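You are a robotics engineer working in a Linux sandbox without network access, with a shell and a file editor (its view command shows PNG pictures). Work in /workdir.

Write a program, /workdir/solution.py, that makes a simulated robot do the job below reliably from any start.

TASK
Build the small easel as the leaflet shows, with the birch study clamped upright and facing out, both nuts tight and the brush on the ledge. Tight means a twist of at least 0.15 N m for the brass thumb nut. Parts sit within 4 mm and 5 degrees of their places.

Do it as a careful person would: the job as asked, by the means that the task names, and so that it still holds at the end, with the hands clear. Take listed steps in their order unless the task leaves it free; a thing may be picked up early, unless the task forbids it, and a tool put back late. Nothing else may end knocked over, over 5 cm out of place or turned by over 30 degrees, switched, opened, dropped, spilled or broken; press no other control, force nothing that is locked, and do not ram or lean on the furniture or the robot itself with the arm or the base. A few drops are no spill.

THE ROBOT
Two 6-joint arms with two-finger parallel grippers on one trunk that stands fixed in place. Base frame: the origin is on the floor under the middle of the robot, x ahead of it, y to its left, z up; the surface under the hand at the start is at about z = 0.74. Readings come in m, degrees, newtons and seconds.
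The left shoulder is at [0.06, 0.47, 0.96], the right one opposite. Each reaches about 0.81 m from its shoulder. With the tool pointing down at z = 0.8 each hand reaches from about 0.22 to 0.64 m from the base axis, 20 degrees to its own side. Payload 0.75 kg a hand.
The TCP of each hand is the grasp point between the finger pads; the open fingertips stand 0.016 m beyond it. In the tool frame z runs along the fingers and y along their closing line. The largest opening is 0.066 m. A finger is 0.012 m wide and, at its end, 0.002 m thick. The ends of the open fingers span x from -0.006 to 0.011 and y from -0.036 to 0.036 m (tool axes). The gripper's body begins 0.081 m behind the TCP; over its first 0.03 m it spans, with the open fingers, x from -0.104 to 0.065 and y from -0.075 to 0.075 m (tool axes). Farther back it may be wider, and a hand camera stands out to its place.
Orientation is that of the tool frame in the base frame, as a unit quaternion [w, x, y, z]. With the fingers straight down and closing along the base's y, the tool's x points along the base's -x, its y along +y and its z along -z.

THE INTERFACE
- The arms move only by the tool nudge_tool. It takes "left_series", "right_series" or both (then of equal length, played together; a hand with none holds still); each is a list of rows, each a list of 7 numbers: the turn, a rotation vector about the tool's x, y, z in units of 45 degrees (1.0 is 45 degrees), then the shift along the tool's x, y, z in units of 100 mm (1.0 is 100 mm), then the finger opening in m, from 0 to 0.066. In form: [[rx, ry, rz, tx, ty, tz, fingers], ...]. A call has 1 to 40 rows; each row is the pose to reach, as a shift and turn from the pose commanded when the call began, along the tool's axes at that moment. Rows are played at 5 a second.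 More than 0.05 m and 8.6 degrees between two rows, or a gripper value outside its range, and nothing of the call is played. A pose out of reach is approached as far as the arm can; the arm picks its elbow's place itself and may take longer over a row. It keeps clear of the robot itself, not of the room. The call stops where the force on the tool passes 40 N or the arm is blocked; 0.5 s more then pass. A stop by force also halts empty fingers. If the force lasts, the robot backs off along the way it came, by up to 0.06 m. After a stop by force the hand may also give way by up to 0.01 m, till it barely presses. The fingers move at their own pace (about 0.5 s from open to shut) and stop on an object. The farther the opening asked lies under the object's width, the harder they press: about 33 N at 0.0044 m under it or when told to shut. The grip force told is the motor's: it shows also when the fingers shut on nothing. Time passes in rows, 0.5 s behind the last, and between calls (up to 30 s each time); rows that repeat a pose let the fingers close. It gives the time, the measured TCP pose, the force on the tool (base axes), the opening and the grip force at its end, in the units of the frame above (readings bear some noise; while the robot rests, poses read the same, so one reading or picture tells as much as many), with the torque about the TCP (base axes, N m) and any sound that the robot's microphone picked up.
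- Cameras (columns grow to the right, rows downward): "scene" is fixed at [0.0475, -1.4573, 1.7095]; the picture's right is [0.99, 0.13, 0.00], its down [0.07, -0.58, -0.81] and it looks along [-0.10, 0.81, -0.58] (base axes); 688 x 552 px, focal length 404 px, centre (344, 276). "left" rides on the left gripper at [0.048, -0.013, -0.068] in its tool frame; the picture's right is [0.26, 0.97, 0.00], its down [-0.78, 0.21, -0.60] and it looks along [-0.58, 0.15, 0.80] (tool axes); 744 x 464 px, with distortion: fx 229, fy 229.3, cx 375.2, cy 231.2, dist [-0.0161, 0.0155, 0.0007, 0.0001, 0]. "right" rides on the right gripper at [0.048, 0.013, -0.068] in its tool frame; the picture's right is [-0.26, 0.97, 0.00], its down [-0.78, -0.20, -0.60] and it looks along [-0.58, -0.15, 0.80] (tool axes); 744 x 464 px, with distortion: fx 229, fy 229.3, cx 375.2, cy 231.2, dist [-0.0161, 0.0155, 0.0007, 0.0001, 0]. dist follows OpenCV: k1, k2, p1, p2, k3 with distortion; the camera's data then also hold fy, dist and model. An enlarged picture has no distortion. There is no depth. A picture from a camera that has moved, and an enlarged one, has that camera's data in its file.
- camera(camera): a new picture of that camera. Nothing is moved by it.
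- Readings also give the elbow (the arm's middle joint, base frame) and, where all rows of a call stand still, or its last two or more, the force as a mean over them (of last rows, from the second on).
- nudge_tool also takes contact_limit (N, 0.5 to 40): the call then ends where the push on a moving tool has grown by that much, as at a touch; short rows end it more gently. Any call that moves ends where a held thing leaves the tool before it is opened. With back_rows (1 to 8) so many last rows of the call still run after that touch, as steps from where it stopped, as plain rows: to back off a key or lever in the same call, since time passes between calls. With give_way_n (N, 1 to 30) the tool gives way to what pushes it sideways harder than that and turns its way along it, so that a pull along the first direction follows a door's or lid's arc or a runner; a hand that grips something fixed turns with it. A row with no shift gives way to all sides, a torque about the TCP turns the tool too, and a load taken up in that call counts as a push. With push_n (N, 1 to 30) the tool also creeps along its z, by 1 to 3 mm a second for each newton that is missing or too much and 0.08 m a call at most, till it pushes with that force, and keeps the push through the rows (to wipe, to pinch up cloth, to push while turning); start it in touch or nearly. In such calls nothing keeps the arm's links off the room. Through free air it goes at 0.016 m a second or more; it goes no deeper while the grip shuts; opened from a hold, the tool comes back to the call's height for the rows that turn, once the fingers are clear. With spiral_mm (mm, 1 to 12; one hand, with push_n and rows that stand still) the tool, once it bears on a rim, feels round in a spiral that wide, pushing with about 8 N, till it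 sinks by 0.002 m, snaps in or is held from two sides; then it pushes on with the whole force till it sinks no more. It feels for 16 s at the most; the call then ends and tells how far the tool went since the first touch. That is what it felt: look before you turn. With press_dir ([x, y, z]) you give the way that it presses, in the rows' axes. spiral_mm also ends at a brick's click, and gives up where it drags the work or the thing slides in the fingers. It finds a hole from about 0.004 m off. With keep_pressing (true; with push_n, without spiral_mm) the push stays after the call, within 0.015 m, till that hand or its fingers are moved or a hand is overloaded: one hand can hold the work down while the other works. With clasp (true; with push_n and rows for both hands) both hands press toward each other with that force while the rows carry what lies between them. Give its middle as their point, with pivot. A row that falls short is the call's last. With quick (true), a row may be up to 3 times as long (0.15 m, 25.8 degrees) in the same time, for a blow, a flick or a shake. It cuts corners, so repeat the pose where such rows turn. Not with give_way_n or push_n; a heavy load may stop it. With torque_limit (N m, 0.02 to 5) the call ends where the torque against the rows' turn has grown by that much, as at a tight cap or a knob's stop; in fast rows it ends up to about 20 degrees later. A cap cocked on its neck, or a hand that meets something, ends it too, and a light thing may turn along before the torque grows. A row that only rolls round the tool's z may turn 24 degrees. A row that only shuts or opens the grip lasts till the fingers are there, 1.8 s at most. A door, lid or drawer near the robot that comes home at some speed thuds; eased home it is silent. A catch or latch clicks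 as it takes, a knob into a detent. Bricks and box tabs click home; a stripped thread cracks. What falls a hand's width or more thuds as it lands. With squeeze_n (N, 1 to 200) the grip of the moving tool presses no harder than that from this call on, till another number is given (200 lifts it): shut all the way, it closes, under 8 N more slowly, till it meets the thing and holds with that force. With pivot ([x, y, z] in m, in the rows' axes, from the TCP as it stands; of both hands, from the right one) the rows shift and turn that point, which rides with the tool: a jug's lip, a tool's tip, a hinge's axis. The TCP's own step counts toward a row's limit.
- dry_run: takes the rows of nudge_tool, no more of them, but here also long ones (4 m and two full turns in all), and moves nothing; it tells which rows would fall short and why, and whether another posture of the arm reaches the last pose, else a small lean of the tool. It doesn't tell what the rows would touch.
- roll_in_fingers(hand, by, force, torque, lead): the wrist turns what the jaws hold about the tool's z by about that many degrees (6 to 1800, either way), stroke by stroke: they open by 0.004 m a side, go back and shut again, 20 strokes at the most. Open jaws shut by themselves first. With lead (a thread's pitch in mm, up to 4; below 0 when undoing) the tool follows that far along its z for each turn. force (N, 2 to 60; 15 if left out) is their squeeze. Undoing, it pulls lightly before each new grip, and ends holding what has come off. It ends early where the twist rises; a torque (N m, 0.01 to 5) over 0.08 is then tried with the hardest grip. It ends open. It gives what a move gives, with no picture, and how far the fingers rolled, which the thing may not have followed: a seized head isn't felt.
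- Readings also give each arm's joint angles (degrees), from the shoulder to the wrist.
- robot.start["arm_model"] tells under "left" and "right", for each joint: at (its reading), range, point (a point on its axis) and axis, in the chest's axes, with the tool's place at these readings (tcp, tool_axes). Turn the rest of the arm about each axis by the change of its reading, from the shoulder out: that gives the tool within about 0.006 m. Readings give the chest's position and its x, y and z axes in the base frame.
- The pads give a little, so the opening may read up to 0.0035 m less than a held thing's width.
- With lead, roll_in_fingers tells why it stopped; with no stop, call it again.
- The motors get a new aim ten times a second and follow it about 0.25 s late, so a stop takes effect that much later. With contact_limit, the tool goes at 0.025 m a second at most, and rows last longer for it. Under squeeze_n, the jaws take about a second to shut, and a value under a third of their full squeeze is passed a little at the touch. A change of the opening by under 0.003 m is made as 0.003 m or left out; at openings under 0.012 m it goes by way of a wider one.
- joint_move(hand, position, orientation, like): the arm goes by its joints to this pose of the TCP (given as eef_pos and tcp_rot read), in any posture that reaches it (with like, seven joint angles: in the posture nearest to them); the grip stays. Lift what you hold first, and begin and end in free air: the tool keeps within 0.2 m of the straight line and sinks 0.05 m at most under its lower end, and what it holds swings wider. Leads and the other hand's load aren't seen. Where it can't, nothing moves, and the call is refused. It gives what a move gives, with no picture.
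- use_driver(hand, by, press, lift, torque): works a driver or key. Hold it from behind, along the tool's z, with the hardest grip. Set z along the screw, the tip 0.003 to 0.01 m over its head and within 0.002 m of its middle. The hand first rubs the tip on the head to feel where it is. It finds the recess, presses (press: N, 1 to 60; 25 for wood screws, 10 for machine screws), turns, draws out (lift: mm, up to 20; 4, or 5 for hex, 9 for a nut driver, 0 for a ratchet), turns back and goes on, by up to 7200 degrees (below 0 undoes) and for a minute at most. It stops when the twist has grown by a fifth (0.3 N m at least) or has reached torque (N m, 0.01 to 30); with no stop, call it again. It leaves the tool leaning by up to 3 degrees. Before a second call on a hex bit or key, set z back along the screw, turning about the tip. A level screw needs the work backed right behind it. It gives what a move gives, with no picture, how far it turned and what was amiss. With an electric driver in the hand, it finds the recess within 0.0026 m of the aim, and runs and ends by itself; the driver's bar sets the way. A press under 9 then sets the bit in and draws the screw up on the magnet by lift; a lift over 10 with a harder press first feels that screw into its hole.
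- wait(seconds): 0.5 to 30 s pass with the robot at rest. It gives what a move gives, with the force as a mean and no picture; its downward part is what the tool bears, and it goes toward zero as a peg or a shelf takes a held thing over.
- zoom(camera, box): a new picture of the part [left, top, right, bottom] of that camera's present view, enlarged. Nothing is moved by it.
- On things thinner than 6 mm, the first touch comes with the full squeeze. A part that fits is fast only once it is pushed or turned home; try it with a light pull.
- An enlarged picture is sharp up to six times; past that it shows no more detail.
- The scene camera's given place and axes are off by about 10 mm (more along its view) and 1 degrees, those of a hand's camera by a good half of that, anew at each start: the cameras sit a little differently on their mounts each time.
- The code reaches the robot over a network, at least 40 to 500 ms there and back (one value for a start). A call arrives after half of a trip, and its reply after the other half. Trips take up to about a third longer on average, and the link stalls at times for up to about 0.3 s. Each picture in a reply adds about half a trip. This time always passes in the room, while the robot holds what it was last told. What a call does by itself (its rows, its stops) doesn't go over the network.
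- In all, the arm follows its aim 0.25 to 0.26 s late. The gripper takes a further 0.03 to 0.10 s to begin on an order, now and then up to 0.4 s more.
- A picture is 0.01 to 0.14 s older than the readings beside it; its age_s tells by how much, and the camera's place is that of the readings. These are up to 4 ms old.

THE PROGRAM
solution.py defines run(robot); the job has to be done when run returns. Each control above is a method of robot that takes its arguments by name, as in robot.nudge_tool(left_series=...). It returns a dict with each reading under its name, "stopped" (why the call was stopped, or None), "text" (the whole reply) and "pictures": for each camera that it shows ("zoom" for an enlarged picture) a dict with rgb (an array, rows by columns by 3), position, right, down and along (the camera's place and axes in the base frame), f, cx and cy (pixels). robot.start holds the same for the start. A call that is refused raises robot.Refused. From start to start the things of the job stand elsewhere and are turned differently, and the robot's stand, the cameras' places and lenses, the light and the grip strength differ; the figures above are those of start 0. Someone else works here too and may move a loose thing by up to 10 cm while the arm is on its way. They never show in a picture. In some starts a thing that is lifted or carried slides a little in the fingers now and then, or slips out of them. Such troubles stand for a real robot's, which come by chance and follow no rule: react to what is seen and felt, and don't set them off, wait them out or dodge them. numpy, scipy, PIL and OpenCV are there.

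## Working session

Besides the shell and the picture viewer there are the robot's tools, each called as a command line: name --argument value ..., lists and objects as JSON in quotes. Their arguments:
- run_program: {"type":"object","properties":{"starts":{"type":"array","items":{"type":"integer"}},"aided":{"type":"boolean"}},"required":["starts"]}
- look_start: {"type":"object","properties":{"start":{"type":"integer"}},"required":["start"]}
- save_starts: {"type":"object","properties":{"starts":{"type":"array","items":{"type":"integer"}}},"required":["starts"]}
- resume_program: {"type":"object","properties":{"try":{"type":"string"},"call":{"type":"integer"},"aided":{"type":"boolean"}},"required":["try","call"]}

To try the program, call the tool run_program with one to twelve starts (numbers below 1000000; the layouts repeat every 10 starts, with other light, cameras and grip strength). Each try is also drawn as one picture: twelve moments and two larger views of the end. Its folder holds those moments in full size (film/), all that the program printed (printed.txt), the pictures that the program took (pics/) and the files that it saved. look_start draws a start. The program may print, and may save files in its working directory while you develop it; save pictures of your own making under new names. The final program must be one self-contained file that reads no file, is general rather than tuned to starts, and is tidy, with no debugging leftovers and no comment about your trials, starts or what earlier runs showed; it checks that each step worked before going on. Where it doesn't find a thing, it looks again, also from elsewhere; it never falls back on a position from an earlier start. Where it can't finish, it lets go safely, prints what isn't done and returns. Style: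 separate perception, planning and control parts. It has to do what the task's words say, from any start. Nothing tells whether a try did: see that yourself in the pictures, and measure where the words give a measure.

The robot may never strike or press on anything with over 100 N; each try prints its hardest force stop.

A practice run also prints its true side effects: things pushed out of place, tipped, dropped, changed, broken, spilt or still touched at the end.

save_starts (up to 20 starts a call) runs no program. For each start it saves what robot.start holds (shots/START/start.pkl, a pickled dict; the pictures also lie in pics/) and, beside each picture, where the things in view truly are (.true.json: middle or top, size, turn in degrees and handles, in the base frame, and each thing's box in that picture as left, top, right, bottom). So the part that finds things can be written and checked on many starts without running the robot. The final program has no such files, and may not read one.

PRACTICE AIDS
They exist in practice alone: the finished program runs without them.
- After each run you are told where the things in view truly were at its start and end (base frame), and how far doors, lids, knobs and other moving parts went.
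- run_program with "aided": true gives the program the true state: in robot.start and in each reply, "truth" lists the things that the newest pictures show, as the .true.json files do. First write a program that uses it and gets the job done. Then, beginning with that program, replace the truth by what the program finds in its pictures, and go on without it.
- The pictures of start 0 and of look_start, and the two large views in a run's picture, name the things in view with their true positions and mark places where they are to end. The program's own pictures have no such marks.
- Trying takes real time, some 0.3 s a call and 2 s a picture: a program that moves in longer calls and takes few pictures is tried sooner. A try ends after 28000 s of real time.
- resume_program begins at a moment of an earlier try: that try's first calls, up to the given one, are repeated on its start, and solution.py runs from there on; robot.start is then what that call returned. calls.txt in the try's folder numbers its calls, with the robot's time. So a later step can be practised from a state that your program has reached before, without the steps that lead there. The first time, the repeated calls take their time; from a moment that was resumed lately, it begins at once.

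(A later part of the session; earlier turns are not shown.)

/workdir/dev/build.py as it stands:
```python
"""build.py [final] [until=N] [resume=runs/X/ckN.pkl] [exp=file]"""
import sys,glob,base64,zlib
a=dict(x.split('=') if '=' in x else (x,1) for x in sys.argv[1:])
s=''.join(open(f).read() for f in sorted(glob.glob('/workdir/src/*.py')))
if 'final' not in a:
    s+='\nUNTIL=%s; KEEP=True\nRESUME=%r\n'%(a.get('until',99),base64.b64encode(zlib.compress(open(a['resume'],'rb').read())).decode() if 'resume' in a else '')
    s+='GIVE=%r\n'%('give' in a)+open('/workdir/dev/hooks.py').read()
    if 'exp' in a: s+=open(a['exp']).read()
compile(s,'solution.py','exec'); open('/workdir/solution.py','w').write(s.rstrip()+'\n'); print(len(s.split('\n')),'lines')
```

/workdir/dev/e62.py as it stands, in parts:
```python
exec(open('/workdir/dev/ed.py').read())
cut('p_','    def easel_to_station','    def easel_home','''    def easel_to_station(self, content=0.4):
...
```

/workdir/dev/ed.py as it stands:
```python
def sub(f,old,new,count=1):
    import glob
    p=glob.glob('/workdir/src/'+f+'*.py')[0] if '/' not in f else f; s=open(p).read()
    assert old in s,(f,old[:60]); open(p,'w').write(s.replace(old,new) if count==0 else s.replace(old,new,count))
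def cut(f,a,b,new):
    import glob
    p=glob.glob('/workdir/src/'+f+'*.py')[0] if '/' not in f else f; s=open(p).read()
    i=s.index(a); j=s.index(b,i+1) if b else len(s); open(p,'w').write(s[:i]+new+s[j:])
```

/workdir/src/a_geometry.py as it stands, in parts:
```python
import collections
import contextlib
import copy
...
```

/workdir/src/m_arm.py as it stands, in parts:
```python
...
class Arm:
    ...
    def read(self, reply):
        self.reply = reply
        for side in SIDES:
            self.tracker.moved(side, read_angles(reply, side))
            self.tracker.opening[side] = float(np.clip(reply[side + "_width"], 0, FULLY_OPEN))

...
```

```bash
cd /workdir; cat src/k_*.py
```

```text
# ============================================================================
# PLANNING 3: the next step that brings a part nearer to its seat, and where to watch from
# ============================================================================

# action: "seat", "hand over" or "lay". place: the part's pose at the end of it. grasp: that of the other hand.
Step = collections.namedtuple("Step", "action cost place grasp")
RESTING = {side: np.array([shift(x, sign * y, z) @ ry(180) for x, y, z in ((0.3, 0.43, 1.06), (0.3, 0.55, 1.1), (0.38, 0.45, 1.13))])
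           for side, sign in zip(SIDES, (1, -1))}


class Planner:
    def __init__(self, tracker):
        self.tracker, self.rng = tracker, np.random.default_rng(0)
        self.setbacks, self.tried = collections.Counter(), collections.defaultdict(list)

    def scenery(self, without=()):
        """The bodies of the room and of all parts that no hand holds."""
        tracker = self.tracker
        bodies = [(ROBOT_AND_TABLE, tracker.place("trunk"))]
        if tracker.knows("board"):
            bodies.append((BEYOND_BOARD, tracker.place("board")))
        free = [name for name in tracker.parts() if name not in without and tracker.parent[name] not in SIDES]
        return bodies + [(shape_of(name), tracker.place(name)) for name in free]

    def arm(self, side, angles=None):
        """The bodies of an arm and of what it holds."""
        tracker = self.tracker
        bodies = arm_bodies(tracker.linkage(side), side, tracker.angles(side) if angles is None else angles, tracker.opening[side])
        return bodies + [(shape_of(name), bodies[-1][1] @ tracker.local[name]) for name in tracker.children(side)]

    def space(self, side, bodies):
        """The room for an arm with what it holds."""
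        name = self.tracker.held(side)
        return Space(self.tracker.linkage(side), side, bodies, name and (shape_of(name), self.tracker.local[name]))

    def stand_off(self, side, tool, opening):
        """How far back along the fingers from a pose of the tool the hand is clear of things, or as clear as it gets."""
        backs, space = STAND_OFF + 0.015 * np.arange(6), self.space(side, self.scenery() + self.arm(OTHER[side]))
        postures = space.linkage.solve(np.array([tool @ shift(z=-back) for back in backs]))
        gaps, within = np.full(len(backs), -FAR), np.isfinite(postures).all(axis=1)
        if not within[0]:
            return STAND_OFF / 2
        gaps[within] = space.gaps(postures[within], opening)
        usable = np.minimum.accumulate(gaps) > min(gaps[0] - 0.002, 0.004)
        return backs[np.where(usable, np.minimum(gaps, PATH_GAP + 0.004) - 0.05 * backs, -1).argmax()]

    def route(self, side, goal, gap=-0.002):
        space, opening = self.space(side, self.scenery() + self.arm(OTHER[side])), self.tracker.opening[side]
        return space.route(self.tracker.angles(side), goal, opening, self.rng) if space.gaps(goal[None], opening)[0] > gap else None

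    def costs(self, side, name, grasps, places, lift=EZ * LIFT, without=()):
        """For each grasp and place, the cost of taking the part from there or of setting it down.
        In the grasp that it is held in, or when no other way was found, the fingers may just touch something."""
        if not len(grasps) or not len(places):
            return np.full((len(grasps), max(1, len(places))), np.inf)
        lines = lines_of(np.array(places), grasps, lift)
        space = Space(self.tracker.linkage(side), side, self.scenery((name, *without)))
        gap = -0.001 if self.setbacks["no way"] or len(grasps) == 1 and self.tracker.parent[name] == side else WORK_GAP
        cost = space.cost_along(lines.reshape(-1, *lines.shape[2:]), np.repeat(grasps.openings, len(places)), gap)
        return cost.reshape(len(grasps), len(places)) + ((grasps.twists(kind(name), np.array(places)) / 0.08) ** 2 if lift.any() else 0)

    # ---- seats

    def easel(self):
        return self.tracker.place("base") @ SOCKETS

    def seats(self, name):
        """The poses in the room, all alike, of the first seat for this kind of part that is still free."""
        tracker, fitting = self.tracker, FITTINGS_OF[kind(name)]
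        taken = [tracker.place(other)[:3, 3] for other in tracker.children("base") if kind(other) == kind(name) and other != name]
        seats = [self.easel() @ seat for seat in fitting.seats]
        seat = next(seat for seat in seats if all(np.linalg.norm(seat[:3, 3] - spot) > 0.03 for spot in taken))
        return seat @ np.array(fitting.alike)

    def way_up(self, name):
        """The way from a seat, for each unit of height. The brush comes in at a slant, as it rolls off the lower finger."""
        return self.easel()[:3, :3] @ (EZ - 0.4 * EX * (name == "brush"))

    def over_seat(self, name, seat, height):
        """The pose at a height over a seat (in the base's axes), with the part's holes round the posts as they really stand."""
        tracker = self.tracker
        place, holes, crossings = shift(*self.way_up(name) * height) @ tracker.place("base") @ seat, [], []
        for post in self.posts(name, seat, height):
            relative = inv(place) @ tracker.place(post)
            crossings.append(relative[:2, 3] - relative[:2, 2] * relative[2, 3] / relative[2, 2])
            holes.append((0, POST_GAP * round(crossings[-1][1] / POST_GAP)))
        if not holes:
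            return place
        holes, misses = np.array(holes), np.array(crossings) - holes
        yaw = -(holes[:, 1] @ misses[:, 0]) / (holes[:, 1] @ holes[:, 1] + 1e-9)
        return place @ shift(*misses.mean(axis=0)) @ rz(np.degrees(yaw))

    def offsets(self, name, seat):
        """Where a part's tips are from their way down to a seat, and how high above it, in the sockets' axes."""
        tips, axes = np.outer(FITTINGS_OF[kind(name)].tips, EY), self.easel()[:3, :3]
        now = apply(self.tracker.place(name), tips)
        height = ((now - apply(self.over_seat(name, seat, 0), tips)) @ axes)[:, 2].mean()
        return (now - apply(self.over_seat(name, seat, height), tips)) @ axes + height * EZ

    def progress(self, name):
        """Tells whether a part is "seated", has "entered" its way down and stuck, or is "loose"."""
        place, fitting = self.tracker.place(name), FITTINGS_OF[kind(name)]
        seat = min(self.seats(name), key=lambda seat: np.dot(apart(seat, place), (1000, 1)))
        offsets, turned = self.offsets(name, inv(self.tracker.place("base")) @ seat), apart(seat, place)[1]
        aside, height = np.abs(offsets[:, :2]).max(), offsets[:, 2].max()
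        if aside < 0.004 and height < 0.0035 + fitting.drop * (kind(name) == "nut") and turned < 7:
            return "seated"
        return "entered" if aside < 0.008 and height < fitting.gates[0] + 0.003 and turned < 15 else "loose"

    def approach(self, name):
        """From where a part comes to its seat, as a shift in the room."""
        aside = self.easel()[:3, :3] @ (-0.03, 0, 0.01) * (name == "study")
        return shift(*aside + self.way_up(name) * FITTINGS_OF[kind(name)].top)

    def posts(self, name, seat, height=0.0):
        """The posts that guide a part at a height over its seat (in the base's axes). The rail meets the mast before the studs."""
        tracker = self.tracker
        wanted = {"ledge": "upright", "rail": "mast" if height > 0.035 else "upright", "nut": "upright", "clamp": "mast"}.get(kind(name))
        posts = [post for post in tracker.children("base") if kind(post) == wanted]
        return [post for post in posts if kind(name) != "nut" or abs(tracker.local[post][1, 3] - seat[1, 3]) < 0.03]

    def seating_costs(self, side, name, grasps):
        """For each grasp and each of the seat's poses. A pose of the hand that has been tried in vain costs more."""
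        fitting, seats = FITTINGS_OF[kind(name)], self.seats(name)
        seats = self.over_seat(name, inv(self.tracker.place("base")) @ seats[0], 0) @ inv(seats[0]) @ seats
        drop = self.way_up(name) * fitting.drop
        extra = awkwardness(name, grasps)
        costs, usable = extra[:, None] + 10 * np.abs(np.array(fitting.alike)[:, 1, 3]), np.isfinite(extra)
        costs[usable] += self.costs(side, name, grasps[usable], shift(*drop) @ seats, self.approach(name)[:3, 3] - drop)
        for tool in self.tried[name] if kind(name) != "nut" else ():
            costs += 1.5 * np.all(np.abs(seats @ grasps.poses[:, None] - tool)[..., :3, 2:] < (0.25, 0.015), axis=(2, 3))
        return costs

    def final_grasps(self, name):
        """For each arm the best grasps in which it can seat the part."""
        grasps = grasps_of(kind(name))
        return {side: grasps.best(self.seating_costs(side, name, grasps).min(axis=1), 400) for side in SIDES}

    # ---- steps with a part in the hand: each gives, for the best of some grasps, its index and the Step

    def seat(self, side, name, grasps, finals):
        costs = self.seating_costs(side, name, grasps) + grasps.costs[:, None]
        index, seat = np.unravel_index(costs.argmin(), costs.shape)
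        return index, Step("seat", costs[index, seat], self.seats(name)[seat], None)

    def hand_over(self, side, name, grasps, finals):
        best = 0, Step("hand over", np.inf, None, None)
        for rank, index in enumerate(grasps.varied(30)):
            if grasps.costs[index] < best[1].cost - 0.5 and (rank < 14 or best[1].place is None):
                step = self.meeting(side, name, grasps[index], finals[OTHER[side]])
                best = min(best, (index, step), key=lambda entry: entry[1].cost)
        return best

    def meeting(self, side, name, grasp, wanted):
        """A pose in the air at which the other hand can take the part in one of the wanted grasps."""
        tracker, other, none = self.tracker, OTHER[side], Step("hand over", np.inf, None, None)
        if not len(wanted):
            return none
        backs = np.array([shift(z=-back) for back in (0, STAND_OFF / 2, STAND_OFF)])
        giving = grasp.poses[0] @ backs
        giver = Obstacles([(shape, tool) for tool in giving for shape in (HANDS[side], finger_blocks(round(1000 * grasp.openings[0])))])
        gaps = np.min([giver.hand_gaps(other, wanted.poses @ back, wanted.openings, 0.025) for back in backs], axis=0)
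        wanted = wanted.best(np.where(gaps > 0.008, 0.01 / np.maximum(gaps, 0.008) - 0.3, np.inf), 24)
        if not len(wanted):
            return none
        turns = Rotation.random(2500, random_state=self.rng).as_matrix()
        middles = self.rng.uniform((0.28, -0.16, 0.93), (0.52, 0.16, 1.18), (len(turns), 3))
        places = poses(turns, middles - turns @ shape_of(name).centre)
        own = tracker.linkage(side).solve(places[:, None] @ giving)
        free = np.isfinite(own).all(axis=(1, 2))
        places, own = places[free], own[free]
        theirs = tracker.linkage(other).solve(places[:, None, None] @ wanted.poses[:, None] @ backs)
        costs = wanted.costs + strain(theirs).max(axis=2) + strain(own).max(axis=1)[:, None]
        costs += np.nan_to_num(self.way(other, theirs[:, :, 0]) + self.way(side, own[:, :1]))
        scenery = self.scenery((name,))
        for flat in np.argsort(costs, axis=None)[:60]:
            at, index = np.unravel_index(flat, costs.shape)
            if not np.isfinite(costs[at, index]):
                break
            arms = {side: (own[at], grasp.openings[0]), other: (theirs[at, index], wanted.openings[index])}
            gaps = [Obstacles(scenery).gaps_of(shape_of(name), places[at:at + 1])[0] - 0.02]
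            for arm, (angles, opening) in arms.items():
                facing = arm_bodies(tracker.linkage(OTHER[arm]), OTHER[arm], arms[OTHER[arm]][0][0], arms[OTHER[arm]][1])
                load = shape_of(name), inv(grasp.poses[0] if arm == side else wanted.poses[index])
                gaps.append(Space(tracker.linkage(arm), arm, facing).gaps(angles, opening).min() - 0.007)
                gaps.append(Space(tracker.linkage(arm), arm, scenery, load).gaps(angles, opening).min() - PATH_GAP)
            if min(gaps) > 0:
                return Step("hand over", grasp.costs[0] + costs[at, index], places[at], wanted[index])
        return none

    def way(self, side, angles):
        """A small cost for the way that an arm has to go."""
        return 0.3 * np.abs(angles - self.tracker.angles(side)) @ LEVERS

    def spots(self, name, way, count=1500):
        """Free poses on the board at which the part could be laid."""
        board, shape = self.tracker.place("board"), shape_of(name)
        if name == "study":
            return board @ HOLDER[None]
        points = apply(board, np.c_[self.rng.uniform(-BOARD_HALF, BOARD_HALF, (count, 2)), np.zeros(count)])
        yaws = poses(spin(2, self.rng.uniform(0, 360, count)), points * [1, 1, 0])
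        places = yaws @ laid(name, way)
        corners = np.einsum("nij,cj->nci", (inv(board) @ places)[:, :2], np.c_[shape.corners.reshape(-1, 3), np.ones(8 * len(shape.corners))])
        places = places[np.all(np.abs(corners) < BOARD_HALF - 0.012, axis=(1, 2))]
        others = [body for body in self.scenery((name, "board")) if body[0] is not ROBOT_AND_TABLE] + [(FITTINGS, board)]
        return places[Obstacles(others).gaps_of(shape, places, 0.025) > 0.018]

    def lay_for(self, side, name, grasps, takers, spots):
        """Laying the part on one of some spots, from which an arm can take it in one of its grasps (takers)."""
        later = np.full(len(spots), np.inf)
        for arm, wanted in takers.items():
            if len(wanted):
                later = np.minimum(later, (self.costs(arm, name, wanted, spots) + wanted.costs[:, None]).min(axis=0))
        alike = np.array([move for move in FITTINGS_OF[kind(name)].alike if not move[:3, 3].any()])
        if not np.isfinite(later).any():
            return 0, Step("lay", np.inf, None, None)
        slants = ((spots[0] @ alike)[:, 2, :3] @ grasps.poses[:, :3, 2].T).min(axis=0)
        tried = np.argsort(grasps.costs + 10 * np.maximum(slants + 0.7, 0))[:80 if len(alike) < 3 else 12]
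        good = np.argsort(later)[:min(120, 12000 // (len(tried) * len(alike)), np.isfinite(later).sum())]
        places = (spots[good, None] @ alike).reshape(-1, 4, 4)
        costs = self.costs(side, name, grasps[tried], places) + grasps.costs[tried, None] + np.repeat(later[good], len(alike))
        index, spot = np.unravel_index(costs.argmin(), costs.shape)
        return tried[index], Step("lay", costs[index, spot], places[spot], None)

    def lay(self, side, name, grasps, finals):
        takers = {arm: wanted[self.spread_out(wanted, 24)] for arm, wanted in finals.items()}
        return self.lay_for(side, name, grasps, takers, self.spots(name, WAYS_TO_LIE[kind(name)][0])[:400])

    def spread_out(self, grasps, count):
        return self.rng.permutation(min(len(grasps), 4 * count))[:count]

    def lay_aside(self, side, name, grasps, finals, allowed=None):
        """Laying the part the usual way up where the other arm, or failing that this one, gets at it easily."""
        spots = self.spots(name, WAYS_TO_LIE[kind(name)][0])
        spots = spots[:400][allowed(spots[:400])] if allowed and len(spots) else spots[:200]
        sample = self.from_above(name, laid(name, WAYS_TO_LIE[kind(name)][0]))
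        takers = {OTHER[side]: sample, side: Grasps(sample.poses, sample.widths, sample.costs + (0.5 if allowed else 3))}
        return self.lay_for(side, name, grasps, takers, spots)

    def lay_over(self, side, name, grasps, finals):
        """Laying the part another way up, from which an arm can take it so as to lay it the usual way."""
        usual, *others = WAYS_TO_LIE[kind(name)]
        takers = dict.fromkeys(SIDES, self.from_above(name, laid(name, usual), 150))
        options = [self.lay_for(side, name, grasps, takers, self.spots(name, way)[:100]) for way in others]
        return min(options, key=lambda option: option[1].cost, default=(0, Step("lay", np.inf, None, None)))

    def hand_back(self, side, name, grasps, finals):
        """Handing the part over so that it can be laid down, for a fresh start."""
        grasps_above = self.from_above(name, laid(name, WAYS_TO_LIE[kind(name)][0]), 400)
        return self.hand_over(side, name, grasps, {OTHER[side]: grasps_above.best(self.rng.uniform(0, 1, len(grasps_above)), 400)})

    def ways_down(self):
        """The kinds of step that bring a part back onto the board."""
        return self.lay_aside, self.hand_back, self.lay_over

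    def choose(self, name, options, steps=None):
        """The simplest kind of step that is open to some arm in one of its grasps (options), at the least cost."""
        finals, best = self.final_grasps(name), None
        for extra, step_with in enumerate(steps or (self.seat, self.hand_over, self.lay, *self.ways_down())):
            if best and (best[0] < extra + 1.5 or extra > 2 and self.setbacks[best[3].action] < 2):
                break
            for side, grasps in options.items():
                if len(grasps):
                    index, step = step_with(side, name, grasps, finals)
                    cost = step.cost + extra + 1.2 * self.setbacks[step.action]
                    if cost < (best[0] if best else np.inf):
                        best = cost, side, grasps[index], step
        return best and best[1:]

    def first_step(self, name, steps=None):
        """The arm and the grasp that should take up a part, with the Step to follow; or None."""
        grasps, place = grasps_of(kind(name)), self.tracker.place(name)
        whim = self.rng.uniform(0, self.setbacks["pick up"], len(grasps))
        return self.choose(name, {side: grasps.best(self.costs(side, name, grasps, [place])[:, 0] + whim, 400) for side in SIDES}, steps)

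    def next_step(self, name, steps=None):
        """The same for a part that is held."""
        side = self.tracker.parent[name]
        grasp = Grasps([inv(self.tracker.local[name])], [self.tracker.opening[side]], [0.0])
        return self.choose(name, {side: grasp}, steps)

    # ---- dragging

    def nut_costs(self, bases):
        """For each pose of the base, the strain of the arm that can best turn both nuts from above."""
        tools = np.array([[SOCKETS @ seat @ shift(z=height) @ rz(roll) @ ry(180) for seat in FITTINGS_OF["nut"].seats
                           for height in (0.01, 0.055)] for roll in (0, 180)])
        strains = [strain(self.tracker.linkage(side).solve(bases[:, None, None] @ tools)) for side in SIDES]
        return np.maximum(2 * np.min(strains, axis=(0, 2)).max(axis=1), 0.2)

    def lane(self, home, goal_costs):
        """Poses along which the easel can be dragged over the board to the best goal. All have the heading of home."""
        tracker, step = self.tracker, 0.006
        cells = np.stack(np.meshgrid(np.arange(-22, 6), np.arange(-44, 45)), axis=-1).reshape(-1, 2)
        places = home @ poses(np.tile(np.eye(3), (len(cells), 1, 1)), np.c_[cells * step, np.zeros(len(cells))])
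        pads = np.array([apply_each(inv(tracker.place("board")) @ places, np.r_[pad, 0]) for pad in rectangle(0, 0, 0.07, 0.116)])
        inside = (BOARD_HALF - np.abs(pads[..., :2])).min(axis=(0, 2))
        loose = [(shape_of(name), tracker.place(name)) for name in tracker.children("room") if name not in ("base", "board")]
        gaps = Obstacles(loose + [(FITTINGS, tracker.place("board"))]).gaps_of(SHAPES["base"], places)
        prices = 1 + (0.015 / np.maximum(np.minimum(gaps, inside), 0.001)) ** 2
        pairs = cKDTree(cells).query_pairs(2.3, output_type="ndarray")
        lengths = np.linalg.norm(np.diff(cells[pairs], axis=1)[:, 0], axis=1) * step * prices[pairs].mean(axis=1)
        start = np.linalg.norm(places[:, :3, 3] - tracker.place("base")[:3, 3], axis=1).argmin()
        ways, before = dijkstra(coo_matrix((lengths, pairs.T), (len(cells),) * 2), False, start, return_predecessors=True)
        costs = 3 * ways + goal_costs(places) + 0.1 * prices
        chain = [costs.argmin() if np.isfinite(costs.min()) else start]
        while chain[-1] != start:
            chain.append(before[chain[-1]])
        return places[chain[::-1]]

    def foresee(self):
        """A planner for the time when the finished frame has been dragged to where its nuts are turned; and the lane to there."""
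        tracker = copy.deepcopy(self.tracker)
        later, home = Planner(tracker), tracker.place("base")
        for name in FRAME:
            tracker.add(name, "base", inv(home) @ later.seats(name)[0], np.zeros((6, 6)))
        lane = later.lane(home, later.nut_costs)
        tracker.local["base"] = lane[-1]
        return later, lane

    def from_above(self, name, place, count=60):
        """A sample of the grasps that come from above on a part that lies so."""
        every = grasps_of(kind(name))
        steep = every[(place @ every.poses)[:, 2, 2] < -0.6]
        return steep[self.rng.permutation(len(steep))[:count]]

    def handy(self, name, places):
        """For some poses of a part that lie the same way up, whether an arm gets at it easily."""
        grasps = self.from_above(name, places[0])
        return np.min([self.costs(side, name, grasps, places).min(axis=0) for side in SIDES], axis=0) < 0.5

    def grasp_along(self, name, places):
        """The arm and the grasp that can drag a part through the most of some poses, and through how many; or None.
        Pulling is preferred, as the study tends to creep on an easel that is pushed."""
        every, start, riders, options = grasps_of(name, dragged=True), self.tracker.place(name), self.tracker.children(name), []
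        pushing = every.poses[:, 1, 3] * (inv(start) @ places[-1])[1, 3] < 0
        for side in SIDES:
            liking = 1.5 * pushing + self.rng.uniform(0, self.setbacks["drag"], len(every))
            grasps = every.best(self.costs(side, name, every, [start], np.zeros(3))[:, 0] + liking, 3000 // len(places))
            costs = np.maximum.accumulate(self.costs(side, name, grasps, places, np.zeros(3), riders), axis=1) + grasps.costs[:, None]
            costs += np.linspace(6, 0, len(places)) - 1.5 * (np.arange(len(places)) == len(places) - 1)
            if np.isfinite(costs).any():
                index, last = np.unravel_index(costs.argmin(), costs.shape)
                options.append((costs[index, last], side, grasps[index], last + 1))
        return min(options, key=lambda option: option[0])[1:] if options else None

    # ---- views

    def cameras(self, side, foci, distances, elevations, pitches, count=1500):
        """Camera poses within reach that have a focus so far above the picture's middle; their postures and costs."""
        rng, mount = self.rng, self.tracker.local[side + " camera"]
        around = spin(2, rng.uniform(0, 360, count)) @ spin(1, 90 + rng.uniform(*elevations, count))
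        turns = around @ spin(2, rng.uniform(0, 360, count)) @ spin(0, -rng.uniform(*pitches, count))
        cameras = poses(turns, rng.choice(foci, count) - around[:, :, 2] * rng.uniform(*distances, (count, 1)))
        angles = self.tracker.linkage(side).solve(cameras @ inv(mount))
        within = np.isfinite(angles).all(axis=1)
        return cameras[within], angles[within], strain(angles[within]) + self.way(side, angles[within])

    def free_among(self, side, angles, costs, bodies, count):
        """The indices of the cheapest postures that keep clear of some bodies."""
        order = np.argsort(costs)[:4 * count]
        return order[self.space(side, bodies).gaps(angles[order], self.tracker.opening[side]) > PATH_GAP + 0.006][:count]

    def overview(self, side, points, wants, shown):
        """High postures, the best first, that show most of some points by how much each is wanted; and that amount.
        shown tells for points in the camera's axes whether they are in its open view."""
        cameras, angles, costs = self.cameras(side, points[wants > 0.2 * wants.max()], (0.25, 0.46), (50, 90), (0, 35), 2500)
        local = np.einsum("npi,nij->npj", points - cameras[:, None, :3, 3], cameras[:, :3, :3])
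        sharpness = ramp((cameras[:, 2, 3, None] - BOARD_TOP) / (local ** 2).sum(axis=2), 0.8, 2.2)
        gains = (shown(local) * sharpness) @ wants * (cameras[:, 2, 3] > BOARD_TOP + 0.24) / (1 + 0.3 * costs)
        best = self.free_among(side, angles, -gains, self.scenery(), 5)
        return angles[best], gains[best].max(initial=0)

    def view(self, side, focus, subjects, distances=(0.12, 0.32), elevations=(5, 80), busy=(), used=()):
        """Postures, the best first, from which a camera sees the edges of some bodies (subjects) near the focus.
        They keep clear of the busy bodies, and differ from the camera positions already used."""
        bodies = self.scenery() + self.arm(OTHER[side])
        cameras, angles, costs = self.cameras(side, [focus], distances, elevations, (20, 33))
        best = self.free_among(side, angles, costs, bodies + list(busy), 70)
        cameras, angles, costs = cameras[best], angles[best], costs[best]
        solids = [solid for shape, place in bodies[2:] for solid in shape.solids_at(place)]
        for k, eye in enumerate(cameras[:, :3, 3]):
            costs[k] += 6 * np.linalg.norm(eye - focus) + sum(max(0, 2 - angle_between(eye - focus, old - focus) / 25) for old in used)
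            moved = [(np.c_[planes[:, :3], planes[:, 3] - planes[:, :3] @ eye], centre - eye, radius) for planes, centre, radius in solids]
            for shape, place in subjects:
                points, _, _, seen = shape.contour(apply(inv(place), eye))
                points = apply(place, points)
                near = np.argsort(np.linalg.norm(points - focus, axis=1))[:400:4]
                lengths = np.linalg.norm(np.cross(unit(points[near] - eye), shape.direction[near] @ place[:3, :3].T), axis=1)
                costs[k] -= 1.5 * np.log((lengths * (seen[near] & ~hidden(points[near] - eye, moved))).mean() + 0.02)
        return angles[np.argsort(costs)]
```

```bash
cd /workdir; cat src/m_*.py; cat dev/hooks.py
```

```text
# ============================================================================
# CONTROL 1: bringing a soft arm to where it is wanted
# ============================================================================

JOINT_SIGNS = {"left": np.array([-1, 1, 1, -1, 1, -1]), "right": np.ones(6)}
STIFFNESS = np.array([2, 4.2, 3.9, 1.4, 2, 0.2])
FAST, SLOW, CREEP = 0.033, 0.012, 0.004
BLOCKED = 0.007


class Trouble(Exception):
    """A step did not work."""


class Missing(Trouble):
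    """A search of the whole board did not show a part."""


class Lag:
    """By how much each joint's command must lead its reading: the joint sags under the arm's
    weight, and friction holds it back. Three gains of each joint are learnt as the arm moves."""

    SAG = np.array([0, 0.152, 0.14, 0.75, 0.42, 0])
    PLAY, PLAY_UNDER_LOAD = np.array([0.3, 0.2, 0.15, 0.12, 0.07, 0.27]), np.array([0, 0.065, 0.075, 0.08, 0, 0])
    NOISE = np.array([0.06, 0.13, 0.22, 0.17, 0.16, 0.2])
    USUAL, DOUBT = np.array([0.0, 1.0, 1.0]), np.array([0.05, 0.1, 0.2])

    def __init__(self):
        self.gains = np.tile(self.USUAL, (6, 1))
        self.covariance = np.tile(np.diag(self.DOUBT) ** 2, (6, 1, 1))

    def terms(self, weight, direction):
        return np.c_[np.ones(6), -self.SAG * weight, direction * (self.PLAY + self.PLAY_UNDER_LOAD * np.abs(weight))]

    def expected(self, weight, direction):
        return (self.terms(weight, direction) * self.gains).sum(axis=1)

    def learn(self, weight, direction, lag, way):
        """Takes the lag that was left at the end of a free move, over which the joints went some way."""
        terms = self.terms(weight, direction)
        miss = np.clip(lag - self.expected(weight, direction), -2 * self.NOISE, 2 * self.NOISE)
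        for k in np.flatnonzero(np.abs(way) > 0.2):
            covariance = self.covariance[k] + np.diag(0.1 * self.DOUBT) ** 2
            gain = covariance @ terms[k] / (terms[k] @ covariance @ terms[k] + self.NOISE[k] ** 2)
            self.gains[k] = np.clip(self.gains[k] + gain * miss[k], self.USUAL - 3 * self.DOUBT, self.USUAL + 3 * self.DOUBT)
            self.covariance[k] = covariance - np.outer(gain, terms[k] @ covariance)


def read_pose(reply, side):
    return pose(Rotation.from_quat(np.roll(reply[side + "_tcp_rot"], -1)).as_matrix(), reply[side + "_eef_pos"])


def nominal_linkage(chest, side):
    return Linkage(shift(*np.round(chest, 3)) @ SHOULDERS[side])


def read_angles(reply, side):
    """The joint readings, made finer by the reading of the TCP."""
    linkage = nominal_linkage(reply["chest position"], side)
    angles = np.array(reply[side + "_joint angles"])[[0, 1, 3, 4, 5, 6]] * JOINT_SIGNS[side]
    slope, miss = linkage.jacobian(angles), to_twist(inv(linkage.tool(angles)) @ read_pose(reply, side))
    weighted = slope.T @ np.linalg.inv(spread(0.06, 0.05))
    return angles + np.degrees(np.linalg.solve(weighted @ slope + np.eye(6) / np.radians(0.04) ** 2, weighted @ miss))


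def paced(path, pace):
    """Postures along a path, one for each row. They begin gently, keep to the pace and end slowly."""
    tools, steps = ARM.tool(path), np.abs(np.diff(path, axis=0))
    lengths = np.array([max(far, turned * FAST / 6.6) for far, turned in map(apart, tools, tools[1:])])
    along = np.r_[0, np.cumsum(np.maximum(lengths, steps.max(axis=1) * FAST / 10) + 1e-9)]
    fine = np.linspace(0, along[-1], 400)
    speed = np.interp(fine, along, np.broadcast_to(pace, len(path)))
    speed = np.minimum.reduce([speed, 0.005 + 0.8 * fine, 0.0015 + 0.65 * (along[-1] - fine)])
    rows = np.r_[0, np.cumsum(np.diff(fine) / speed[1:])]
    marks = np.interp(np.linspace(0, rows[-1], 1 + int(np.ceil(rows[-1])))[1:], rows, fine)
    return np.array([np.interp(marks, along, joint) for joint in path.T]).T


class Arm:
    """Poses and postures given to an arm are true ones, as the tracker knows them."""

    def __init__(self, robot, tracker, side):
        self.robot, self.tracker, self.side, self.lag, self.partner = robot, tracker, side, Lag(), None
        self.nominal, self.direction, self.fingers = nominal_linkage(robot.start["chest position"], side), np.zeros(6), FULLY_OPEN
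        self.read(robot.start)
        self.command = read_pose(robot.start, side)

    def read(self, reply):
        self.reply = reply
        for side in SIDES:
            self.tracker.moved(side, read_angles(reply, side))
            self.tracker.opening[side] = float(np.clip(reply[side + "_width"], 0, FULLY_OPEN))

    def tool(self):
        return self.tracker.place(self.side)

    def solve(self, tools):
        return self.tracker.linkage(self.side).solve(tools @ inv(self.tracker.local[self.side]))

    def weight(self, angles):
        name = self.tracker.held(self.side)
        if name is None or kind(name) not in FITTINGS_OF:
            return ARM.weight(angles)
        return ARM.weight(angles, FITTINGS_OF[kind(name)].mass, middle_of(name, self.tracker.local[name]))

    def anchor(self):
        """Sets the commanded pose afresh, to where the arm bears on nothing, so that it is known exactly."""
        angles, self.direction = self.tracker.readings[self.side], np.zeros(6)
        self.command = self.nominal.tool(angles + self.lag.expected(self.weight(angles), self.direction))
        turned = np.roll(Rotation.from_matrix(self.command[:3, :3]).as_quat(), 1)
        with contextlib.suppress(self.robot.Refused):
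            self.read(self.robot.joint_move(hand=self.side, position=self.command[:3, 3].tolist(), orientation=turned.tolist(),
                                            like=list(self.reply[self.side + "_joint angles"])))

    def resume(self):
        """The robot has changed the commands of both arms by itself."""
        self.anchor()
        self.partner.anchor()

    def play(self, commands, **options):
        """Sends commanded poses as rows. Tells whether all of them were played."""
        rows = [self.command]
        for command in commands:
            far, turned = apart(rows[-1], command)
            count = int(np.ceil(max(far / 0.047, turned / 8.2, 0.5)))
            rows += [blend(rows[-1], command, (k + 1) / count) for k in range(count)]
        for start in range(1, len(rows), 40):
            steps = inv(self.command) @ np.array(rows[start:start + 40])
            series = [np.r_[turn_of(step) / 45, step[:3, 3] * 10, self.fingers].tolist() for step in steps]
            self.read(self.robot.nudge_tool(**{self.side + "_series": series}, **options))
            self.command = self.command @ steps[-1]
            if self.reply["stopped"] or "out of reach" in self.reply["text"]:
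                self.resume()
                return False
        return True

    def give(self, angles, force):
        """By how much the joints give way when the tool pushes with a force (room axes)."""
        return (force @ ARM.tool(angles)[:3, :3]) @ ARM.jacobian(angles)[:3] / STIFFNESS

    def follow(self, path, pace, free=True, force=np.zeros(3), **options):
        """Moves along postures, leading each joint by its lag. Unless free, the tool may touch something or push with a force."""
        start = mark = self.tracker.readings[self.side]
        aims = []
        for wanted in paced(path - self.tracker.offsets[self.side], pace):
            moving = np.abs(wanted - mark) > 0.02
            self.direction, mark = np.where(moving, np.sign(wanted - mark), self.direction), np.where(moving, wanted, mark)
            aims.append(wanted + self.lag.expected(self.weight(wanted), self.direction) + self.give(wanted, force))
        done = self.play(self.nominal.tool(np.array(aims)), **options)
        if done and free:
            self.lag.learn(self.weight(wanted), self.direction, aims[-1] - self.tracker.readings[self.side], wanted - start)
        return done

    def line(self, target, pace=SLOW, free=True, **options):
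        """Moves the tool straight to a pose."""
        far, turned = apart(self.tool(), target)
        shares = np.linspace(0, 1, 2 + int(max(far / 0.008, turned / 3)))
        path = self.solve(np.array([blend(self.tool(), target, share) for share in shares]))
        path[0] = self.tracker.angles(self.side)
        if not np.isfinite(path).all():
            raise Trouble(f"the {self.side} arm cannot reach that far")
        return self.follow(path, pace, free, **options)

    def settle(self, target, tolerance, points=(PINCH,), loose=np.zeros(3)):
        """Moves to a pose in free air, and corrects till some points of the tool are within tolerance of theirs.
        Along the loose direction they may be four times as far off. Gives how far off they are. It does not keep pressing on an obstacle."""
        for attempt in range(5):
            misses = apply(target, points) - apply(self.tool(), points)
            miss = np.linalg.norm(misses - 0.75 * np.outer(misses @ loose, loose), axis=1).max()
            if attempt > 1 and miss > BLOCKED:
                self.relax()
            if miss < tolerance or attempt == 4 or attempt > 1 and miss > BLOCKED:
                return miss
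            if not self.line(target):
                raise Trouble(f"the {self.side} arm was stopped")

    def relax(self):
        """Lets the command follow the arm, so that it presses on nothing."""
        angles, self.direction = self.tracker.readings[self.side], np.zeros(6)
        self.play([self.nominal.tool(angles + self.lag.expected(self.weight(angles), self.direction))])

    def holds(self):
        """Waits for the fingers, and tells whether they are shut on something."""
        self.read(self.robot.wait(seconds=0.6))
        return self.fingers == 0 and self.tracker.opening[self.side] > 0.003

    def grip(self, opening):
        """Opens the fingers so far, or shuts them. Gives the opening that they then have."""
        before, self.fingers = self.fingers, float(np.clip(opening, 0, FULLY_OPEN))
        if self.fingers != before:
            self.play([self.command] * 2)
        return self.tracker.opening[self.side]



# ---------------------------------------------------------------- DEV HOOKS
import pickle,time,base64,zlib,traceback,os
np.set_printoptions(precision=1,suppress=True,linewidth=200)
class Counting:
    def __init__(s,robot,n): s.robot,s.start,s.n,s.clock,s.truth=robot,robot.start,n,0,{}
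    def __getattr__(s,name):
        f=getattr(s.robot,name)
        if name=='Refused': return f
        def call(**kw):
            s.n+=1; r=f(**kw); s.clock=r.get('clock',s.clock)
            if r.get('truth'): s.truth=r['truth']
            extra=[l for l in r['text'].split('\n') if not l.startswith(('left_','right_','chest','clock','right joints','left joints','stops so far','truth')) and name not in('zoom','camera')]
            if extra: log('   !',name,' | '.join(extra)[:600])
            return r
        return call
R=None; LOGF=None; SHOTS=[]; CUR=[None]
def log(*a):
    LOGF.write('%4d %5.0f '%(R.n,R.clock)+' '.join(str(x) for x in a)+'\n'); LOGF.flush()
def short(v):
    if isinstance(v,np.ndarray): return str((v[:3,3]*1e3)) if v.shape==(4,4) else (str(v.round(3)) if v.size<4 else '..')
    if isinstance(v,Grasps): return 'pinch%s z%s y%s'%(apply(v.poses[0],PINCH)*1e3,v.poses[0][:3,2],v.poses[0][:3,1])
    if isinstance(v,Step): return '%s %.1f'%(v.action,v.cost)
    if isinstance(v,float): return '%.4f'%v
    if isinstance(v,(list,tuple)): return '['+','.join(short(x) for x in v[:4])+']'
    return str(v)[:40]
def trace(cls,name,after=None,before=True):
    f=getattr(cls,name)
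    def g(self,*a,**k):
        if before: log('>',name,*map(short,a))
        r=f(self,*a,**k)
        if after: after(self,r,*a,**k)
        return r
    setattr(cls,name,g)
def flush_pic():
    if CUR[0] is None: return
    n,side,pic,items,state=CUR[0]; CUR[0]=None
    im=np.clip(pic.rgb,0,255).astype(np.uint8); raw=im.copy(); y=16
    for name,fit in items:
        for u,a in zip(fit.outline.pixels,fit.agree): cv2.circle(im,tuple(int(v) for v in np.rint(u*8)),9,(0,200,0) if a>.3 else (255,0,0),-1,cv2.LINE_AA,3)
    cv2.putText(im,'%d %s '%(n,side)+' '.join('%s %.2f'%(a,f.quality) for a,f in items),(4,y),0,.5,(255,0,255),1,cv2.LINE_AA)
    cv2.imwrite('v%04d.jpg'%n,im[...,::-1],[1,85])
    if KEEP: pickle.dump((side,pic.f,pic.centre,pic.tint,state),open('v%04d.pkl'%n,'wb'))
    if items: log('    see',n,side,' '.join('%s %.2f/%d%s'%(a,f.quality,f.count,'/s%.2f'%f.support if f.support<.25 else '') for a,f in items))
def state_of(T): return pickle.dumps(T.__dict__)
def new_pic(eyes,pic,side,*a,**k): flush_pic(); CUR[0]=(R.n,side,pic,[],state_of(eyes.tracker))
trace(Eyes,'picture',new_pic,False)
def took(T,r,frame,name,fit):
    if CUR[0]: CUR[0][3].append((name,fit))
trace(Tracker,'take',took,False)
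LAST=[None]
trace(Eyes,'fit',lambda e,f,*a,**k:LAST.__setitem__(0,f if LAST[0] is None or (f and f.quality>LAST[0].quality) else LAST[0]),False)
def measured(eyes,ok,side,pic,name,*a,**k):
    if ok is not None and not ok and CUR[0]: CUR[0][3].append(('BAD-'+name,LAST[0]))
    LAST[0]=None
trace(Eyes,'measure',measured,False)
for n in ('look','survey','calibrate'): trace(Eyes,n,lambda *a,**k:flush_pic(),False)
def followed(arm,ok,path,pace,free=True,**k):
    T=arm.tracker; goal=T.linkage(arm.side).tool(path[-1])@T.local[arm.side]; e=(arm.tool()-goal)[:3,3]*1e3
    log('    move',arm.side,'%.0fmm'%(1e3*np.linalg.norm(ARM.tool(path[-1])[:3,3]-ARM.tool(path[0])[:3,3])),'' if free else 'contact','' if ok else 'STOPPED','err',e,'%.1fdeg'%apart(goal,arm.tool())[1],'F',np.array(arm.reply[arm.side+'_ft_force']),'w %.1f'%(1e3*T.opening[arm.side]))
trace(Arm,'follow',followed,False)
trace(Arm,'grip',lambda a,r,o:log('    grip',a.side,'%.1f -> %.1f'%(o*1e3,r*1e3),a.reply[a.side+'_finger_force']),False)
trace(Arm,'resume')
trace(Dragging,'inspect',lambda d,r,*a,**k:log('  * drag',d.name,d.tracker.local[d.name][:3,3]*1e3,'yaw %.1f wrist %.1f'%(heading(d.tracker.local[d.name]),d.wrist()[2]),'friction %.1f'%d.friction,'study',(d.tracker.local['study'][:3,3]*1e3),turn_of(inv(SOCKETS)@d.tracker.local['study'])),False)
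for n in ('park','find','visit','reach_for','let_go','hand_over','lay','watch'): trace(Handling,n)
def inspected(s,r,*a,**k):
    T=s.tracker; g=to_twist(inv(T.local[s.name])) 
    log('  * %s offs'%s.name,(s.offsets()*1e3).ravel(),'turn',turn_of(inv(s.place(0))@T.place(s.name)),'doubt %.2f'%(1e3*s.doubt()),'pinch',apply(inv(T.local[s.name]),PINCH)*1e3,'z',(inv(T.local[s.name])[:3,2]*57.3))
trace(Seating,'inspect',inspected,False)
for n in ('line_up','lower'): trace(Seating,n)
trace(Screwing,'sweep',lambda s,r,*a,**k:log('  * twist %.3f idle %.3f roll %.0f small %d'%(s.twist(),np.median(s.idle),s.roll(),s.small_steps)),False)
trace(Screwing,'inspect',lambda s,r,*a,**k:log('  * nut height %.2f'%(1e3*s.height()),apply(inv(s.axis())@s.arm.tool(),NUT_PINCH)*1e3),False)
trace(Planner,'grasp_along',lambda p,r,name,places:log('PLAN drag',name,len(places),short(r) if r else None,places[-1][:3,3]*1e3),False)
for n in ('first_step','next_step'): trace(Planner,n,lambda p,r,name,*a,**k:log('PLAN',name,short(r) if r else None,r and p.tracker.linkage(r[0]).solve(r[2].place@r[1].poses[0]).round()),False)
def report(job):
    T=job.tracker
    for n in T.children('base'):
        k=FITTINGS_OF[kind(n)]; e=min((inv(SOCKETS@s@a)@T.local[n] for s in k.seats for a in k.alike),key=lambda m:apart(m,np.eye(4))[0]+1e-4*apart(m,np.eye(4))[1])
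        log('  = ',n,e[:3,3]*1e3,turn_of(e))
def save(job):
    d={'n':R.n,'T':job.tracker.__dict__,'tint':job.eyes.tint,'lens':{s:(l.f,l.centre,l.size) for s,l in job.eyes.lens.items()},
       'arms':{s:dict(command=a.command,direction=a.direction,fingers=a.fingers,lag=a.lag.__dict__,reply={k:v for k,v in a.reply.items() if k not in('pictures','arm_model')}) for s,a in job.arms.items()},
       'job':{k:v for k,v in job.__dict__.items() if k not in('robot','tracker','arms','eyes','planner','seat')},'step':STEP[0]}
    pickle.dump(d,open('ck%04d.pkl'%R.n,'wb')); log('CHECKPOINT',R.n)
STEP=[0]
_advance=Job.advance
def advance(job,*a,**k): save(job); return _advance(job,*a,**k)
Job.advance=advance
_drag=Job.drag
def drag(job,*a,**k): save(job); return _drag(job,*a,**k)
Job.drag=drag
_init=Trouble.__init__
def tinit(s,*a): log('TROUBLE',*a); _init(s,*a)
Trouble.__init__=tinit
def run(robot):
    global R,LOGF
    LOGF=open('log.txt','w'); t0=time.time()
    if RESUME:
        d=pickle.loads(zlib.decompress(base64.b64decode(RESUME))); R=Counting(robot,d['n'])
        R.start=dict(d['arms']['left']['reply'],pictures={s:dict(f=l[0],cx=l[1][0]+.5,cy=l[1][1]+.5,rgb=np.zeros((l[2][1],l[2][0],3))) for s,l in d['lens'].items()}); R.start['chest position']=[0,0,.96]
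        job=Job(R); job.tracker.__dict__.update(d['T']); job.eyes.tint=d['tint']; job.__dict__.update(d['job'])
        for s,a in d['arms'].items(): job.arms[s].lag.__dict__.update(a.pop('lag')); job.arms[s].__dict__.update(a)
        first=d['step']
    else: R=Counting(robot,0); job=Job(R); first=0
    try:
        if 'experiment' in globals(): experiment(job)
        else:
            for k,step in enumerate(job.steps()):
                if k>=UNTIL: break
                if k>=first: STEP[0]=k; log('STEP',k); save(job); step(); report(job)
            STEP[0]=k+(k<UNTIL)
    except Trouble as t:
        print('Not done:',t); save(job)
        if GIVE: job.give_up()
    except Exception: log(traceback.format_exc()); print(traceback.format_exc()[-900:])
    flush_pic(); save(job)
    T=job.tracker
    for n in T.parts(): log('END',n,T.parent[n],middle_of(n,T.place(n))*1e3,'%.1f'%heading(T.place(n)@(ry(-90) if kind(n) in('mast','upright') else np.eye(4))))
    print('calls',R.n,'clock',R.clock,'real %.0f'%(time.time()-t0),'cpu %.0f'%time.process_time())
```

```bash
cd /workdir; python - <<'E'
exec(open('dev/ed.py').read())
sub('a_','import collections\n','''"""Builds the small easel, clamps the study in it, tightens both nuts and lays the brush on the ledge.

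Perception fits models of the parts to the edges in the hand cameras' pictures, and tracks them together with the arms' errors.
Planning chooses grasps, hand-overs, viewpoints and free ways. Control moves the soft arms, seats parts, drags them and turns the nuts.
The job takes the leaflet's steps in order, checks each one, and tries again where it did not work.
"""
import collections
''')
E
python dev/lint.py; python dev/build.py give
```

```text
lines 2857 longest 146
2981 lines
```

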